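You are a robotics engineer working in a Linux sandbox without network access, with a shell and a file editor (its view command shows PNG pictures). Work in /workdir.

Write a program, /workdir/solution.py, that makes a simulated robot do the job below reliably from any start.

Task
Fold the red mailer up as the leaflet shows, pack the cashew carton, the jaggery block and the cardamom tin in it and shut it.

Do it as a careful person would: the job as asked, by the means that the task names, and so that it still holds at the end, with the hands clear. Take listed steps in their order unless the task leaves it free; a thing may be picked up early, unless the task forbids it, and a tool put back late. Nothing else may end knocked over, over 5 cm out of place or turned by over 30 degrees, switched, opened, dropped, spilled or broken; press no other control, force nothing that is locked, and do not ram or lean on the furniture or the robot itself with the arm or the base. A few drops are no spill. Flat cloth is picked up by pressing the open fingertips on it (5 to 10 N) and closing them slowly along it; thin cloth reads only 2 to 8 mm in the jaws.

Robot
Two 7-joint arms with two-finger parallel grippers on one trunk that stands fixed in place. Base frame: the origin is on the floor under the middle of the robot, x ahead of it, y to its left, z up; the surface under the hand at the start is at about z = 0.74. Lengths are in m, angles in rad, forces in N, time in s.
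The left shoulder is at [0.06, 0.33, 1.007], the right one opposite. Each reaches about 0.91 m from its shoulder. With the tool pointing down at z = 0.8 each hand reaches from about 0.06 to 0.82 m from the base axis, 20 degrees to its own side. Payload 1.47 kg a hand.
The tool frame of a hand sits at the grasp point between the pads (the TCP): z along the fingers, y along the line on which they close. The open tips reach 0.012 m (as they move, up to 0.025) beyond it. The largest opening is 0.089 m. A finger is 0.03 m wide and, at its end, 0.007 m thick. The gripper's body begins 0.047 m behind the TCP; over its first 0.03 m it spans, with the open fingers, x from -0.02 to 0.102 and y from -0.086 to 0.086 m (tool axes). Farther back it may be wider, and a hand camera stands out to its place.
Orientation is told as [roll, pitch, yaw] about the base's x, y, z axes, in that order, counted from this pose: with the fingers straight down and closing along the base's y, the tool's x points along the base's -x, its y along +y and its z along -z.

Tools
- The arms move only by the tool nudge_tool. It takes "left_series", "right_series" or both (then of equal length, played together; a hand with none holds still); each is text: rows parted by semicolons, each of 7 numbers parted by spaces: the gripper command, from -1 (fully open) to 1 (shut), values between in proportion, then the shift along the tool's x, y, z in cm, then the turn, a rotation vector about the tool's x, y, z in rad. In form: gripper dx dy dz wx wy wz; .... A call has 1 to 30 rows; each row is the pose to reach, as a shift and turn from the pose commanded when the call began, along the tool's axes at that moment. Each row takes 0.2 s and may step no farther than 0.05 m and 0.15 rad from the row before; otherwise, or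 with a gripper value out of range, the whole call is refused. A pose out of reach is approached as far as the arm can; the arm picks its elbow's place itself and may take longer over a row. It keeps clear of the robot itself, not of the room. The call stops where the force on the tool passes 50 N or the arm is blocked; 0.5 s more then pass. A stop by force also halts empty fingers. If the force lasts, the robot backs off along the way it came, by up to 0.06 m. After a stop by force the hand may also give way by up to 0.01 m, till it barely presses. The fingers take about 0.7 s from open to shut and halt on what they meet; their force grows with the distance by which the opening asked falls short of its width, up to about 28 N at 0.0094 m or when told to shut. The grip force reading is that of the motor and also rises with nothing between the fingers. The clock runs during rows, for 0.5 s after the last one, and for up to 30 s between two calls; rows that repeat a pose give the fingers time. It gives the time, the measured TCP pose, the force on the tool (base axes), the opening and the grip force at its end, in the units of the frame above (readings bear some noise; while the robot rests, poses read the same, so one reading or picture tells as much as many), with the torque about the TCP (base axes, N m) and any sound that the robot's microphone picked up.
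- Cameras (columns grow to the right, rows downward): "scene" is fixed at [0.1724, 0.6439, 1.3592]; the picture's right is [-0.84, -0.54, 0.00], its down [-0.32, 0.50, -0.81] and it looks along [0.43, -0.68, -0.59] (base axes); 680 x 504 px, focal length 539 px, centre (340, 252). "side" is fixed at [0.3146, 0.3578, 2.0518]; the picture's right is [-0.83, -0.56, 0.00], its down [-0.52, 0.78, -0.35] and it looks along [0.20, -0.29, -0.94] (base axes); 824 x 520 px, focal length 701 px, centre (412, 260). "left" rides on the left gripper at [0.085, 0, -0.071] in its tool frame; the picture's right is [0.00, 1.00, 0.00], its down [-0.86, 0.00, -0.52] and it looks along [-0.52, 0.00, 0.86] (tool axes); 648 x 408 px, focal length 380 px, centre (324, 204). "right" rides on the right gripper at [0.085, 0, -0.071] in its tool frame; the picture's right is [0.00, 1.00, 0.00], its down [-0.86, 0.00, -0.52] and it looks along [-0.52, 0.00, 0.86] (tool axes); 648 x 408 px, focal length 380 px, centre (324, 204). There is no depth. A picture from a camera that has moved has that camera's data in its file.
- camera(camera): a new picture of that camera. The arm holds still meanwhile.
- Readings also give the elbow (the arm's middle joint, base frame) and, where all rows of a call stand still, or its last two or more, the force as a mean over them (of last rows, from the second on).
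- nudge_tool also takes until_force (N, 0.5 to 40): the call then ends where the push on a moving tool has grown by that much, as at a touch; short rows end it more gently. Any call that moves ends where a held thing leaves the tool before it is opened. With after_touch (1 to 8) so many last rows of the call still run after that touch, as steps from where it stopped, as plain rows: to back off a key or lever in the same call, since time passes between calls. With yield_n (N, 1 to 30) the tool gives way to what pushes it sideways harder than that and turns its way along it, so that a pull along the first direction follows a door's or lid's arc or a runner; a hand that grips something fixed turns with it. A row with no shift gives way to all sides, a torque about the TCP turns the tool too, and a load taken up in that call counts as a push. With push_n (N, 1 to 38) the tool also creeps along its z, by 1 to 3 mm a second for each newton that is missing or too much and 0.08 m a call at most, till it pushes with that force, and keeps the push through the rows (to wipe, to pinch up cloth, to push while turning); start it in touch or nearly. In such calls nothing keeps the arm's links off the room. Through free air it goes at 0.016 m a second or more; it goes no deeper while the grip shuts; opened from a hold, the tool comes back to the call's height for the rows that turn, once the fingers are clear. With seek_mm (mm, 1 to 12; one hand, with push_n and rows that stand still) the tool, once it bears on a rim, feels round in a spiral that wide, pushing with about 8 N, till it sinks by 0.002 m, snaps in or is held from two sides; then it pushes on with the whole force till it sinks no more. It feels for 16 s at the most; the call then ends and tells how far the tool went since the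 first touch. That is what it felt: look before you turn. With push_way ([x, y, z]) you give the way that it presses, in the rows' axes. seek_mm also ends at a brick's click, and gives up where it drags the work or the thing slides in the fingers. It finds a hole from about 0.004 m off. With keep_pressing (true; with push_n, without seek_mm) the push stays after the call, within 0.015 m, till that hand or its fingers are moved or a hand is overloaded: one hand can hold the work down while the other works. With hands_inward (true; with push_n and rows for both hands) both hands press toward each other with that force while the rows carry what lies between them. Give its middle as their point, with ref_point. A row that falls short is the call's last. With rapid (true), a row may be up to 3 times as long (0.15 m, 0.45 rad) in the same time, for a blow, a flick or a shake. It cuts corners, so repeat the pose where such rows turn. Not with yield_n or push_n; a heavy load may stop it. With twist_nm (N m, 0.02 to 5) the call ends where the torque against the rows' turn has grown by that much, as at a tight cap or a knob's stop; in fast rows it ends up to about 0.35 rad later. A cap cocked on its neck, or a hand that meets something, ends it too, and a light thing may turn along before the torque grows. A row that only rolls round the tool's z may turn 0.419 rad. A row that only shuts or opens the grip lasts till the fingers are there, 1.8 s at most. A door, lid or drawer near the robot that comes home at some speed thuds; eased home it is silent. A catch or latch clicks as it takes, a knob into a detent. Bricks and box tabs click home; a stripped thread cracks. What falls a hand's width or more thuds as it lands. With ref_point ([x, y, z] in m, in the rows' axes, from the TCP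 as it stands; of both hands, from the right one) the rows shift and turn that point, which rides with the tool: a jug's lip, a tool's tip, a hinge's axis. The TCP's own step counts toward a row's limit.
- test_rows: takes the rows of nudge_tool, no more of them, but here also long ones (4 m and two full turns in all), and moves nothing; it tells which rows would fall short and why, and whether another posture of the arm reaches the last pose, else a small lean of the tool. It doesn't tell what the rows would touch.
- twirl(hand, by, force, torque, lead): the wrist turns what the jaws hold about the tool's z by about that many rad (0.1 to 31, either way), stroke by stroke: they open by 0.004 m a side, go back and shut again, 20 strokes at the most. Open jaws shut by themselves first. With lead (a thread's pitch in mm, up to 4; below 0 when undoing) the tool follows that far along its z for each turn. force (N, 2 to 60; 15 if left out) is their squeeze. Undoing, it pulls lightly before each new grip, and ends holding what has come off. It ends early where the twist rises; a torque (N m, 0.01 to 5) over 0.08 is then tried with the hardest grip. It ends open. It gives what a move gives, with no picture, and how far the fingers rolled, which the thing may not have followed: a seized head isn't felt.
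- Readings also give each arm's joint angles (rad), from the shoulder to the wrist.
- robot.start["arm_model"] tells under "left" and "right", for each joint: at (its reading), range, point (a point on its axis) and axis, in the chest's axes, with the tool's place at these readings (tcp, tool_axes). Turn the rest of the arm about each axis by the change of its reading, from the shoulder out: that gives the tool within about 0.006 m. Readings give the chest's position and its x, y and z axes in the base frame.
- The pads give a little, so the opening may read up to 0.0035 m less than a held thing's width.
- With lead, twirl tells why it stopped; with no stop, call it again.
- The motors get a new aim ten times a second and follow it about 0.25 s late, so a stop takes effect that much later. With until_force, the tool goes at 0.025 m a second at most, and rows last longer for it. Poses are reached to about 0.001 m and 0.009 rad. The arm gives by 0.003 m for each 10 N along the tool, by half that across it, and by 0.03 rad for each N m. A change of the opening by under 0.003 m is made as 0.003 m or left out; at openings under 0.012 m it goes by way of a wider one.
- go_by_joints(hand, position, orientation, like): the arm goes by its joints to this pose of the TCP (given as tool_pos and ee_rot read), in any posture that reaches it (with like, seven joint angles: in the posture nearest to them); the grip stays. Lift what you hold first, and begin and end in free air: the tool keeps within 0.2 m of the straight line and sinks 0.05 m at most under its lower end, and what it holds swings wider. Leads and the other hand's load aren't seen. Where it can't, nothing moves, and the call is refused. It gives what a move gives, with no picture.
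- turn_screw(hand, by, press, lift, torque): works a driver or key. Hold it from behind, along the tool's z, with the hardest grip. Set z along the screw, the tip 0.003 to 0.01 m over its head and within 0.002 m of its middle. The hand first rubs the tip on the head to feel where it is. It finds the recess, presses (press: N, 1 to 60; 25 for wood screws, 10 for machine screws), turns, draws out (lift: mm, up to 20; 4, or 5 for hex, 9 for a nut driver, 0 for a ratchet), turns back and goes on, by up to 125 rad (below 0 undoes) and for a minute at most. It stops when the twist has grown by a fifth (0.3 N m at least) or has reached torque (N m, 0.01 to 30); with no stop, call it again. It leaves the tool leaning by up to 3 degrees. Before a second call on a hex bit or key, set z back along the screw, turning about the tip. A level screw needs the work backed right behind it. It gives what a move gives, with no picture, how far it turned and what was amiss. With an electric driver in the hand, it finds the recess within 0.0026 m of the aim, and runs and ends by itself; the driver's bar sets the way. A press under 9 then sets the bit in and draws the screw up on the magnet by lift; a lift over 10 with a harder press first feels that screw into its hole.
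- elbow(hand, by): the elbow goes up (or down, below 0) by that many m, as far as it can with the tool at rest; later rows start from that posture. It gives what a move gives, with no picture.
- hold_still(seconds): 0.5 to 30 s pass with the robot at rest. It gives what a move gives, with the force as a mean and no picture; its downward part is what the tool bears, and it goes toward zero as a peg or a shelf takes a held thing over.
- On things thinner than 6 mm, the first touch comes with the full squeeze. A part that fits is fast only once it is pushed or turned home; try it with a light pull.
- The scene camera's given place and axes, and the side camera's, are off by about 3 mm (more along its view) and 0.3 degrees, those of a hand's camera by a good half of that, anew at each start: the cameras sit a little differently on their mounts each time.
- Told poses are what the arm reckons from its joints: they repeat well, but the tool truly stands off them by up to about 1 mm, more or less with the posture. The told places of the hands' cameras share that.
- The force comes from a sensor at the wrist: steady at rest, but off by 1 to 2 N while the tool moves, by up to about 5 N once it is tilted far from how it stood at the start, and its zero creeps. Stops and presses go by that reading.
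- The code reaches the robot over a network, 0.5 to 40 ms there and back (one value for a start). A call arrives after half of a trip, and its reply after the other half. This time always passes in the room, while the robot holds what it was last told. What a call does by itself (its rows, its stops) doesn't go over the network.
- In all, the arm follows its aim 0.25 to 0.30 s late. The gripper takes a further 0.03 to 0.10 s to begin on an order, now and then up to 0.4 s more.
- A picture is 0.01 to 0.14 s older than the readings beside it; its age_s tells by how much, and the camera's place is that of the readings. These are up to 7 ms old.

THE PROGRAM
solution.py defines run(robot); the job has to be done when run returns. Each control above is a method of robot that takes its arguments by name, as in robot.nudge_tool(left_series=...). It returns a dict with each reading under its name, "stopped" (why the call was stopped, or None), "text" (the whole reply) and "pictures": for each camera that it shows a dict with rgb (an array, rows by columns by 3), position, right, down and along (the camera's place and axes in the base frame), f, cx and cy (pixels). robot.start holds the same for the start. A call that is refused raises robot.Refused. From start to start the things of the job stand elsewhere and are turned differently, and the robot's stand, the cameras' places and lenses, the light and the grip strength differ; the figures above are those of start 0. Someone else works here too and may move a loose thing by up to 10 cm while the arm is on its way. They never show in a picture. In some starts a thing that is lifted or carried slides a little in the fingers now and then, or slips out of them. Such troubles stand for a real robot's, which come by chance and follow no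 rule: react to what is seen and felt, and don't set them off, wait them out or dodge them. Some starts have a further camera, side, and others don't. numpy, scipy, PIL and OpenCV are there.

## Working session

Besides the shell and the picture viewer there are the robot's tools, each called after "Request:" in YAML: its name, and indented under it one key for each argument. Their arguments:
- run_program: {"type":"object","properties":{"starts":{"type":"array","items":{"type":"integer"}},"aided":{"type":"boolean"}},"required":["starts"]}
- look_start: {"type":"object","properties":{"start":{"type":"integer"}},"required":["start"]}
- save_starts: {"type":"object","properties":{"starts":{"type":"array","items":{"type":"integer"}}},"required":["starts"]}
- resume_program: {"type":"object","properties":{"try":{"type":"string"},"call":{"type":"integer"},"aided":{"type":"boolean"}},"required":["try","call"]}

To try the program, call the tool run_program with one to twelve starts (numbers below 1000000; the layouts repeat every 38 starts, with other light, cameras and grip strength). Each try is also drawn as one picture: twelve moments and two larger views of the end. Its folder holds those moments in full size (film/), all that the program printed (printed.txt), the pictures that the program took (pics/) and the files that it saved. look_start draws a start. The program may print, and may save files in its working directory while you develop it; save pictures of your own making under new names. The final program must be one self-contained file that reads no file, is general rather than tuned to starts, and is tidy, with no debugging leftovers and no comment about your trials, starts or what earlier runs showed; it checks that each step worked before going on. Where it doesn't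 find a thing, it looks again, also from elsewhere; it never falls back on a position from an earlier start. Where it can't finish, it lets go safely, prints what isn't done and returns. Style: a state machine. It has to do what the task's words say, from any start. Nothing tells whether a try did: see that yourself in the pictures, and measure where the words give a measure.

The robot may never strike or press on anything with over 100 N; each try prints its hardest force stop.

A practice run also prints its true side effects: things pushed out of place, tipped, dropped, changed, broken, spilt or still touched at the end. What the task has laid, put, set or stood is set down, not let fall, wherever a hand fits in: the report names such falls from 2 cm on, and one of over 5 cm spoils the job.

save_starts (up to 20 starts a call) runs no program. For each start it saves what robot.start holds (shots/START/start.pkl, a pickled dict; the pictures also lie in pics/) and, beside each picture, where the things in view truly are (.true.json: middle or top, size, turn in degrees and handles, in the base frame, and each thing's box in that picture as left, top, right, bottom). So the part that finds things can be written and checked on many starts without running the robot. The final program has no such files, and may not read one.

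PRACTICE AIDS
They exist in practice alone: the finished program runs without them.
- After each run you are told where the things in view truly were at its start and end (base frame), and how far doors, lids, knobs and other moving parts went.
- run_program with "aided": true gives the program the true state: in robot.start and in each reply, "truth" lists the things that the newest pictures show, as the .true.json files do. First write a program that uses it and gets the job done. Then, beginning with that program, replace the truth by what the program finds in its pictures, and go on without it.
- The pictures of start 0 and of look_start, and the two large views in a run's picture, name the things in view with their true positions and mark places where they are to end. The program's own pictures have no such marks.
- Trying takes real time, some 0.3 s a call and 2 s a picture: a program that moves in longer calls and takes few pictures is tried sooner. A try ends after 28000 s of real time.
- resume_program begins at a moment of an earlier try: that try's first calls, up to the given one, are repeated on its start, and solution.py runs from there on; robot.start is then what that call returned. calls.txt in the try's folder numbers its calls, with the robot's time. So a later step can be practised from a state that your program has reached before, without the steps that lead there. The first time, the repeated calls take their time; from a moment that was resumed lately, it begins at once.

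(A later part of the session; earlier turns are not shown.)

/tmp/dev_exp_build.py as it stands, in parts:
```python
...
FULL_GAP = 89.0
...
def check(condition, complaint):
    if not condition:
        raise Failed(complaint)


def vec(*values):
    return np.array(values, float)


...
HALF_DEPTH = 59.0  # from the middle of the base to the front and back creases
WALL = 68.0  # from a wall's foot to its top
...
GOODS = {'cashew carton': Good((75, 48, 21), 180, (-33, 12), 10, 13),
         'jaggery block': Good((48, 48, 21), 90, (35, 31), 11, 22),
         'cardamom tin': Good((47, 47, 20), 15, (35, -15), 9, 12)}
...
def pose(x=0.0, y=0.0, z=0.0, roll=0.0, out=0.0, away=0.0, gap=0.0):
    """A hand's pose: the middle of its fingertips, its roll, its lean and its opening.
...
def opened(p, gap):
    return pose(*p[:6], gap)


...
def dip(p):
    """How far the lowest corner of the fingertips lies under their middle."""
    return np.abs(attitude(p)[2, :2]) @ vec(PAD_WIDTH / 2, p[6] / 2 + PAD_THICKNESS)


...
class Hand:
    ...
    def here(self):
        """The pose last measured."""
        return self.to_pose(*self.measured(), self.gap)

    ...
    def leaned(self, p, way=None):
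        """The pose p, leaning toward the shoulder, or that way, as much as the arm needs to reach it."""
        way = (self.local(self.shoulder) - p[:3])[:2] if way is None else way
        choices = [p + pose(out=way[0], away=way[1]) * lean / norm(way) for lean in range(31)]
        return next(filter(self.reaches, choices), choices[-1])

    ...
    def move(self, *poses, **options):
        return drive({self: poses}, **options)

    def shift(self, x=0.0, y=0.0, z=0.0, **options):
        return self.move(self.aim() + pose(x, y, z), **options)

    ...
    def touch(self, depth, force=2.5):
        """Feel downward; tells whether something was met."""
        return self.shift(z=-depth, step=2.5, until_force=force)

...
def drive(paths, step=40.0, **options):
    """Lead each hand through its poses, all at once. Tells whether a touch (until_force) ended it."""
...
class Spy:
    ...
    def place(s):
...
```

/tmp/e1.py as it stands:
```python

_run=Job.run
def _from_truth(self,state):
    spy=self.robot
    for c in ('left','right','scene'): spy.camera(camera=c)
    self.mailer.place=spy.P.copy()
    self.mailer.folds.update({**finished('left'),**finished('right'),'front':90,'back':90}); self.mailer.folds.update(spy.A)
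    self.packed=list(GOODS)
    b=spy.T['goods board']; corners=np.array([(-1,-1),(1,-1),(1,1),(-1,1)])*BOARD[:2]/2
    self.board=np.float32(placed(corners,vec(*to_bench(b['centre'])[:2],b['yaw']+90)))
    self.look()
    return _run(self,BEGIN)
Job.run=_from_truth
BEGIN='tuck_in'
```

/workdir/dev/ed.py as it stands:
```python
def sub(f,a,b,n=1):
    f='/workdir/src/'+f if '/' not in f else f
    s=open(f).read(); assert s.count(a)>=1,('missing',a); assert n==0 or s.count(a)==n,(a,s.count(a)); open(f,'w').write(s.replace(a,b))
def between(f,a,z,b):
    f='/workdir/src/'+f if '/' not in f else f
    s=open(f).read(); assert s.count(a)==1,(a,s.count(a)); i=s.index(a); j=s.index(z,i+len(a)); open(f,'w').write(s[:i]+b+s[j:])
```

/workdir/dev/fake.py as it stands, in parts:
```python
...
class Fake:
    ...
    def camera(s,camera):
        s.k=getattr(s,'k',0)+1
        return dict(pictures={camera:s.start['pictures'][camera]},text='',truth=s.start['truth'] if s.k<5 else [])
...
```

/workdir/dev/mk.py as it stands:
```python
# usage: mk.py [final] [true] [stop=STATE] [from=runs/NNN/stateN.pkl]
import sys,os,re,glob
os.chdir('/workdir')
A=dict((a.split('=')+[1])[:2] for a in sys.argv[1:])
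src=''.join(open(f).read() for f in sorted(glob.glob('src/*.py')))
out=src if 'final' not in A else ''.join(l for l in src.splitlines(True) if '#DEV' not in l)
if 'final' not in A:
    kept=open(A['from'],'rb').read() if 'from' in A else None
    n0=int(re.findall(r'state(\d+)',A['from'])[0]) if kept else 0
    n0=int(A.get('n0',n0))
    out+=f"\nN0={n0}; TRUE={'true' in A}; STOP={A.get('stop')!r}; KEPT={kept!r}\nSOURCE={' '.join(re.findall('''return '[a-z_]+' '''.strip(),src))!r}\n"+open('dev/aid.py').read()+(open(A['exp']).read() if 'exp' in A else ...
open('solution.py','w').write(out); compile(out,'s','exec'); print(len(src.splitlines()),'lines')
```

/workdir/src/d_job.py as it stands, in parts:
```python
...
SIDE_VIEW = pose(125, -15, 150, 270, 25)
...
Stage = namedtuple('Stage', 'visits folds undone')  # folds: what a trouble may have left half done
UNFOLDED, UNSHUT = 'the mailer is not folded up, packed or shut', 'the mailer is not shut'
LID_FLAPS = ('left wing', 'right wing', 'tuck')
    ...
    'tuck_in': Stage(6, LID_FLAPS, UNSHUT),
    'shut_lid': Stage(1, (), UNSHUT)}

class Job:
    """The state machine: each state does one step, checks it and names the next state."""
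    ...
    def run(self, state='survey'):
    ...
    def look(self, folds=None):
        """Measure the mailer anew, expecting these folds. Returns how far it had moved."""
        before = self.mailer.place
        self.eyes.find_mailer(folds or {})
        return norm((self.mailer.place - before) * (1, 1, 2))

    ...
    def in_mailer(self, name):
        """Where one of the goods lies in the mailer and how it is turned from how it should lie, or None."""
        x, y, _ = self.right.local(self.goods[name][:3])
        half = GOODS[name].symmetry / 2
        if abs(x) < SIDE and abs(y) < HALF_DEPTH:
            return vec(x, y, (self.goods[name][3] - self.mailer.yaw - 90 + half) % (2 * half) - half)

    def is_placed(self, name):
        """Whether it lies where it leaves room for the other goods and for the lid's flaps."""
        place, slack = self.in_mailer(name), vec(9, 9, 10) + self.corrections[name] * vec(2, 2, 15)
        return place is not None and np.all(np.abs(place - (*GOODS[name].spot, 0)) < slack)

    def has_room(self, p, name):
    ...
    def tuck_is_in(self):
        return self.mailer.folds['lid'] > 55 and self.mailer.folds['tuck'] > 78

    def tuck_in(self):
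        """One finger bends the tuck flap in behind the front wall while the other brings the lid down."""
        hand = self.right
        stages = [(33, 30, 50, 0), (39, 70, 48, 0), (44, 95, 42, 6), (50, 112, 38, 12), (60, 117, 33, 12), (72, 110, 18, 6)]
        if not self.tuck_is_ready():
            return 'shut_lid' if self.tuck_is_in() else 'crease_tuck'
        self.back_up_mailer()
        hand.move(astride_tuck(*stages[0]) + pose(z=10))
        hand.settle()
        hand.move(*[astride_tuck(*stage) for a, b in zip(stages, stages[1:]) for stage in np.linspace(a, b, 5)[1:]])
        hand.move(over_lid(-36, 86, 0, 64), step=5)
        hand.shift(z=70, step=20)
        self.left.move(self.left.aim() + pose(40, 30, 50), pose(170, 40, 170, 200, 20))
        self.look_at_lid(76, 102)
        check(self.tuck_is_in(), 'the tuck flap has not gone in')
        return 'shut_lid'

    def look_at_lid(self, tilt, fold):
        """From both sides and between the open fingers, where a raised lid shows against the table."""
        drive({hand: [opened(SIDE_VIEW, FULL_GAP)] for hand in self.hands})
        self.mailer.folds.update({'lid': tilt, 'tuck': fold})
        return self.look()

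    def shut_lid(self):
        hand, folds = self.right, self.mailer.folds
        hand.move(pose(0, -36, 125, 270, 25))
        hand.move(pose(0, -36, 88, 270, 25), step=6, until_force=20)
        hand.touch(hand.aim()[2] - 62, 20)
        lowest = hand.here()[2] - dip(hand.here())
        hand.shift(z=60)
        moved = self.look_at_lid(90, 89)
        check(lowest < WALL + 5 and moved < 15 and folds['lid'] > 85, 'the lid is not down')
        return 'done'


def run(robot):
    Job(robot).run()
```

```bash
cd /workdir && grep -v "s views" runs/075_start13349/log.txt | sed -E 's/ q\[[^]]*\]//g' | cut -c1-230
```

```text
[383] 710s _from_truth left m[-201 566 4] F=90 B=91 L=37 K=55 lO=90 lT=88 lI=92 rbe=90 rO=90 rT=84 rI=95 rW=88
[384] 710s _from_truth right m[-201 566 4]
[385] 710s _from_truth scene m[-201 566 4]
  look385 s181 at[-203 568 4] d[-1.6 2.4 -0.1] F92 B91 L38 e[-1.6 2.4 -0.1]
## >> tuck_in [389] 710s
[390] 715s back_up_mailer<tuck_in l[0.4 74. 44.7][180 42 20] F[-0.2 -0.3 0.] w0.0 m[2 -2 0]
[391] 717s tuck_in<_from_truth r[14.2 -20.4 206.1][90 25 0] F[-0.1 -0.8 0.6] w55.0 m[2 -2 0]
[392] 721s tuck_in<_from_truth r[13.5 -20.1 117.][90 25 -12] F[-0. -2.1 1.4] w48.3 LEFTTOOL m[2 0 0] L=50 K=111
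[393] 723s tuck_in<_from_truth r[13.6 -28. 101.1][90 25 -7] F[0.6 -3.2 5.8] w48.3 m[1 0 0] L=66 K=105
[394] 724s tuck_in<_from_truth r[16.5 -33.2 95.5][90 25 0] F[2. -0.4 4.8] w64.6 m[2 0 0] L=71
[395] 726s tuck_in<_from_truth r[14.8 -35.7 161.7][90 25 0] F[0.2 -1.4 0.4] w64.0 m[1 -1 0]
[396] 728s tuck_in<_from_truth l[169.8 40. 170.][200 20 0] F[-0.5 -0.2 -0.1] w0.0 m[1 -1 0]
[397] 732s look_at_lid<tuck_in l[125.7 -14.3 150.9][270 25 0] F[-0.2 0.1 0.] w89.0 r[101.2 -19.1 152.5][233 25 0] F[-0.1 -1.2 0.3] w83.2 m[1 -1 0]
[398] 733s look_at_lid<tuck_in l[125.7 -14.3 150.9][270 25 0] F[-0.2 -0.1 0.1] w89.0 r[124.4 -14.6 148.6][270 25 0] F[-0.2 -0.7 0.1] w86.4 m[1 -1 0]
  look398 s135 at[-203 567 4] d[ 0.1 -1.4 0.2] F95/90 B90 L67/71 e[-0.6 -0.2 -0.1]
## >> shut_lid [402] 733s
[403] 739s shut_lid<_from_truth r[0.2 -35.9 124.7][270 25 0] F[0.3 -1. 0.] w0.0 m[1 0 0]
[404] 741s shut_lid<_from_truth r[-0.1 -36.5 88.3][270 25 0] F[-0.3 -2. 2.] w0.0 m[1 0 0] L=83 K=96
[405] 743s touch<shut_lid r[-0.1 -36.1 73.3][270 25 0] F[4.4 -8.3 17.3] w0.0 m[1 0 0] L=92 K=88
[406] 744s shut_lid<_from_truth r[-0.8 -35.9 122.][270 25 0] F[-0.2 -0.6 0.6] w0.0 m[1 0 0]
[407] 746s look_at_lid<shut_lid l[125.3 -14. 150.5][270 25 0] F[-0.2 -0.2 0.] w89.0 r[125.2 -15.2 149.3][270 25 0] F[0.2 -1. 0.5] w88.3 m[1 0 0]
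  look407 s249 at[-203 567 4] d[-0. 0.2 0.1] F92/89 B91 L91 e[-0.6 -0. -0.1]
## The mailer is folded, packed and shut.
## end F=89 B=91 L=92 K=88 lO=90 lT=87 lI=92 rbe=90 rO=90 rT=84 rI=95 rW=89 lW=89
```

```bash
cd /workdir && cat > /tmp/e3.py <<'E'
E
cat /tmp/e1.py > /tmp/e3.py; cat >> /tmp/e3.py <<'E'

def _exp(self):
    spy=self.robot
    def see():
        for c in ('right','scene','side'): spy.camera(camera=c)
        self.mailer.place=spy.P.copy()
    self.right.move(pose(60,-150,150,0,0,-40,80)); see()
    for back,past,rapid in ((35,14,False),(45,25,True),(60,40,True)):
        stop = pose(0, HALF_DEPTH + 15.5, 28, 180, 42, 20)
        self.left.move(stop+pose(0,back),step=15)
        self.left.move(stop-pose(0,past),step=150,**({'rapid':True} if rapid else {}))
        see()
    return 'done'
Job.tuck_in=_exp
E
python3 dev/mk.py n0=382 exp=/tmp/e3.py
```

```text
1557 lines
```

Request:
resume_program:
  try: "071_start13349"
  call: 382
  aided: true

```text
start 13349: the program ran to its end; ended at 726 s after 26 calls; force stops 0; side effects: none; picture: runs/076_start13349/film.png
truly, at the start (base frame, m): red mailer middle [0.511, 0.171, 0.741], turned -104.0 degrees; cashew carton middle [0.538, -0.137, 0.758], turned -69.0 degrees; red mailer inside top [0.514, 0.17, 0.743], turned -104.0 degrees; jaggery block middle [0.451, -0.176, 0.758], turned -62.0 degrees; cardamom tin middle [0.625, -0.098, 0.758], turned -66.0 degrees; goods board middle [0.538, -0.137, 0.744], turned -66.0 degrees; red mailer left front ear middle [0.45, 0.306, 0.741], turned to -0.0 degrees (shut 90.0, open 0.0); red mailer front wall middle [0.421, 0.193, 0.741], turned to 0.0 degrees (shut 90.0, open 0.0); red mailer left outer wall middle [0.542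, 0.294, 0.741], turned to -0.0 degrees (shut 90.0, open 0.0); red mailer left wall top middle [0.551, 0.331, 0.741], turned to 0.0 degrees (shut 90.0, open 0.0); red mailer right inner wall middle [0.461, -0.025, 0.741], turned to 0.0 degrees (shut 90.0, open 0.0); red mailer left inner wall middle [0.56, 0.366, 0.741], turned to 0.0 degrees (shut 90.0, open 0.0); red mailer right front ear middle [0.393, 0.08, 0.741], turned to -0.0 degrees (shut 90.0, open 0.0); red mailer left back ear middle [0.628, 0.261, 0.741], turned to 0.0 degrees (shut 90.0, open 0.0); red mailer right wall top middle [0.47, 0.011, 0.741], turned to 0.0 degrees (shut 90.0, open 0.0); red mailer back wall middle [0.601, 0.148, 0.741], turned to -0.0 degrees (shut 90.0, open 0.0)
truly, at the end (base frame, m): red mailer middle [0.489, 0.187, 0.741], turned -77.0 degrees; cashew carton middle [0.492, 0.222, 0.753], turned 12.0 degrees; jaggery block middle [0.523, 0.156, 0.753], turned 18.0 degrees; cardamom tin middle [0.473, 0.147, 0.753], turned -48.0 degrees; red mailer back wall middle [0.546, 0.199, 0.776], turned to 91.1 degrees (shut 90.0, open 0.0); red mailer tuck flap middle [0.458, 0.18, 0.91], turned to 54.4 degrees (shut 90.0, open 0.0); red mailer lid middle [0.516, 0.193, 0.859], turned to 30.0 degrees (shut 90.0, open 0.0); red mailer left inner wall middle [0.47, 0.271, 0.776], turned to 91.9 degrees (shut 90.0, open 0.0); red mailer left wall top middle [0.469, 0.275, 0.81], turned to 87.4 degrees (shut 90.0, open 0.0); red mailer right back ear middle [0.54, 0.106, 0.774], turned to 89.5 degrees (shut 90.0, open 0.0); red mailer right lid wing middle [0.513, 0.106, 0.846], turned to 86.2 degrees (shut 90.0, open 0.0); red mailer left lid wing middle [0.477, 0.269, 0.846],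 turned to 86.5 degrees (shut 90.0, open 0.0); red mailer right inner wall middle [0.508, 0.102, 0.777], turned to 94.9 degrees (shut 90.0, open 0.0); red mailer front wall middle [0.431, 0.174, 0.775], turned to 89.5 degrees (shut 90.0, open 0.0); red mailer right wall top middle [0.509, 0.098, 0.81], turned to 84.5 degrees (shut 90.0, open 0.0); red mailer right outer wall middle [0.509, 0.095, 0.776], turned to 89.6 degrees (shut 90.0, open 0.0)
truly, parts that move: red mailer left front ear turns from 90 (shut) to 0 (open) degrees: -0 at the start, -0 to 89.5 on the way, 89.5 at the end; red mailer front wall turns from 90 (shut) to 0 (open) degrees: 0 at the start, 0 to 89.5 on the way, 89.5 at the end; red mailer left outer wall turns from 90 (shut) to 0 (open) degrees: -0 at the start, -0 to 89.6 on the way, 89.6 at the end; red mailer left wall top turns from 90 (shut) to 0 (open) degrees: 0 at the start, 0 to 87.5 on the way, 87.4 at the end; red mailer right inner wall turns from 90 (shut) to 0 (open) degrees: 0 at the start, 0 to 94.9 on the way, 94.9 at the end; red mailer left inner wall turns from 90 (shut) to 0 (open) degrees: 0 at the start, 0 to 91.9 on the way, 91.9 at the end; red mailer right front ear turns from 90 (shut) to 0 (open) degrees: -0 at the start, -0 to 89.5 on the way, 89.5 at the end; red mailer left back ear turns from 90 (shut) to 0 (open) degrees: 0 at the start, 0 to 0 on the way, 0 at the end
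The mailer is folded, packed and shut.
end F=90 B=91 L=30 K=54 lO=90 lT=87 lI=92 rbe=90 rO=90 rT=84 rI=95 rW=86 lfe=90 lW=86 rfe=90
```

```bash
cd /workdir && grep -v "s views" runs/076_start13349/log.txt | sed -E 's/ q\[[^]]*\]//g' | cut -c1-230
```

```text
[383] 710s _from_truth left m[-201 566 4] F=90 B=91 L=37 K=55 lO=90 lT=88 lI=92 rbe=90 rO=90 rT=84 rI=95 rW=88
[384] 710s _from_truth right m[-201 566 4]
[385] 710s _from_truth scene m[-201 566 4]
  look385 s180 at[-203 568 4] d[-1.9 2.3 -0.1] F92 B90 L38 e[-1.9 2.3 -0.1]
## >> tuck_in [389] 710s
[390] 720s _exp<_from_truth r[59.7 -149.3 150.][0 0 -40] F[1. -2.4 -0.6] w80.3 m[2 -2 0]
[391] 720s see<_exp right m[2 -2 0] cas[-33 5 13]2 jag[36 29 13]-1 lfe=90 lW=88
[392] 720s see<_exp scene m[2 -2 0] car[36 -22 13]27
[393] 720s see<_exp side m[2 -2 0]
[394] 721s _exp<_from_truth l[0.4 109.4 28.3][180 42 20] F[-0.3 -0. 0.2] w0.0 m[0 0 0]
[395] 722s _exp<_from_truth l[1.1 60.5 28.][180 42 20] F[-0.4 0.8 0.5] w0.0 m[0 -14 2] jag[37 31 13]-2 car[36 -20 13]27 L=30
[396] 722s see<_exp right m[0 -14 2]
[397] 722s see<_exp scene m[0 -14 2]
[398] 722s see<_exp side m[0 -14 2]
[399] 723s _exp<_from_truth l[0.2 119.4 27.1][180 42 20] F[-0.4 -0.5 0.3] w0.0 m[0 0 0]
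[400] 724s _exp<_from_truth l[0.3 49. 27.9][180 42 20] F[-0.3 -0.2 0.2] w0.0 m[2 -25 2] cas[-34 10 13]-0 jag[38 14 13]6 car[36 -34 13]31
[401] 724s see<_exp right m[2 -25 2]
[402] 724s see<_exp scene m[2 -25 2]
[403] 724s see<_exp side m[2 -25 2]
[404] 726s _exp<_from_truth l[0.7 134.2 27.5][180 42 20] F[-0.2 -0.2 0.] w0.0 m[0 0 0] rfe=90
[405] 726s _exp<_from_truth l[1.4 34.4 28.5][180 42 20] F[0. 0.5 -0.1] w0.0 m[3 -40 4] jag[37 27 13]5 car[35 -24 13]29
[406] 726s see<_exp right m[3 -40 4]
[407] 726s see<_exp scene m[3 -40 4]
[408] 726s see<_exp side m[3 -40 4]
## The mailer is folded, packed and shut.
## end F=90 B=91 L=30 K=54 lO=90 lT=87 lI=92 rbe=90 rO=90 rT=84 rI=95 rW=86 lfe=90 lW=86 rfe=90
```

```bash
cd /workdir && for d in runs/069_start*; do grep "good[0-9]* car" $d/log.txt | tail -1; done; python3 - <<'E'
import sys; sys.path.insert(0,'dev')
from ed import sub, between
f='d_job.py'
between(f,"    def look_at_lid(self, tilt, fold):","\n\ndef run(robot):",'''    def look_at_lid(self, tilt, fold):
        """From both sides and between the open fingers, where a raised lid shows against the table."""
        drive({hand: [opened(SIDE_VIEW, FULL_GAP)] for hand in self.hands})
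        return self.look({'lid': tilt, 'tuck': fold})

    def shut_lid(self):
        """Press the lid home near its front edge; it has to feel and to look level with the walls."""
        hand = self.right
        if not self.tuck_is_in():
            return 'tuck_in'
        hand.move(hand.leaned(pose(0, -32, 135, 270, 25)))
        hand.touch(73, 20)
        lowest = hand.here()[2] - dip(hand.here())
        hand.shift(z=60)
        moved = self.look_at_lid(90, 89)
        check(lowest < WALL + 5 and moved < 20 and self.mailer.folds['lid'] > 85, 'the lid is not down')
        return 'done'
''')
sub(f,"hand.shift(z=70, step=20)","hand.shift(z=100, step=20)")
sub(f,"'shut_lid': Stage(1, (), UNSHUT)","'shut_lid': Stage(4, LID_FLAPS, UNSHUT)")
sub(f,"""        place, slack = self.in_mailer(name), vec(9, 9, 10) + self.corrections[name] * vec(2, 2, 15)
        return place is not None and np.all(np.abs(place - (*GOODS[name].spot, 0)) < slack)
""","""        good, place, slack = GOODS[name], self.in_mailer(name), vec(9, 9, 10) + self.corrections[name] * vec(2, 2, 15)
        if place is None:
            return False
        tuck_room = HALF_DEPTH + place[1] - good.size[0] / 2
        return np.all(np.abs(place - (*good.spot, 0)) < slack) and tuck_room > 23 - slack[1]
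""")
E
python3 dev/mk.py
```

```text
  good372 car [ 36.2 -15.9 11.4] 0 e[-1.1 0.8 -1.7]
  good338 car [ 34.1 -17. 11.4] 44 e[-1.4 -2.8 -1.7]
  good352 car [ 33.9 -15.9 11.4] 2 e[-1.1 0.2 -1.7]
  good349 car [ 33.1 -16.7 11.4] 83 e[-0.6 1.9 -1.7]
  good407 car [ 34.9 -15.1 11.4] 10 e[-1.7 1.1 -1.7]
  good328 car [ 34.7 -15.9 11.4] -5 e[-1.2 0.7 -1.7]
  good358 car [ 34.6 -16.2 11.4] 1 e[-1.2 1.2 -1.7]
  good359 car [ 34. -16.5 11.4] -0 e[-1. -0.3 -1.7]
  good341 car [ 34.1 -17.2 11.4] 11 e[-0.7 1. -1.7]
  good331 car [ 33.2 -16.2 11.4] 41 e[-1.6 0.1 -1.7]
  good335 car [ 33.9 -14.8 11.4] 1 e[-1.7 1.7 -1.7]
  good335 car [ 33.6 -15.5 11.4] 1 e[-1.4 1.3 -1.7]
1561 lines
```

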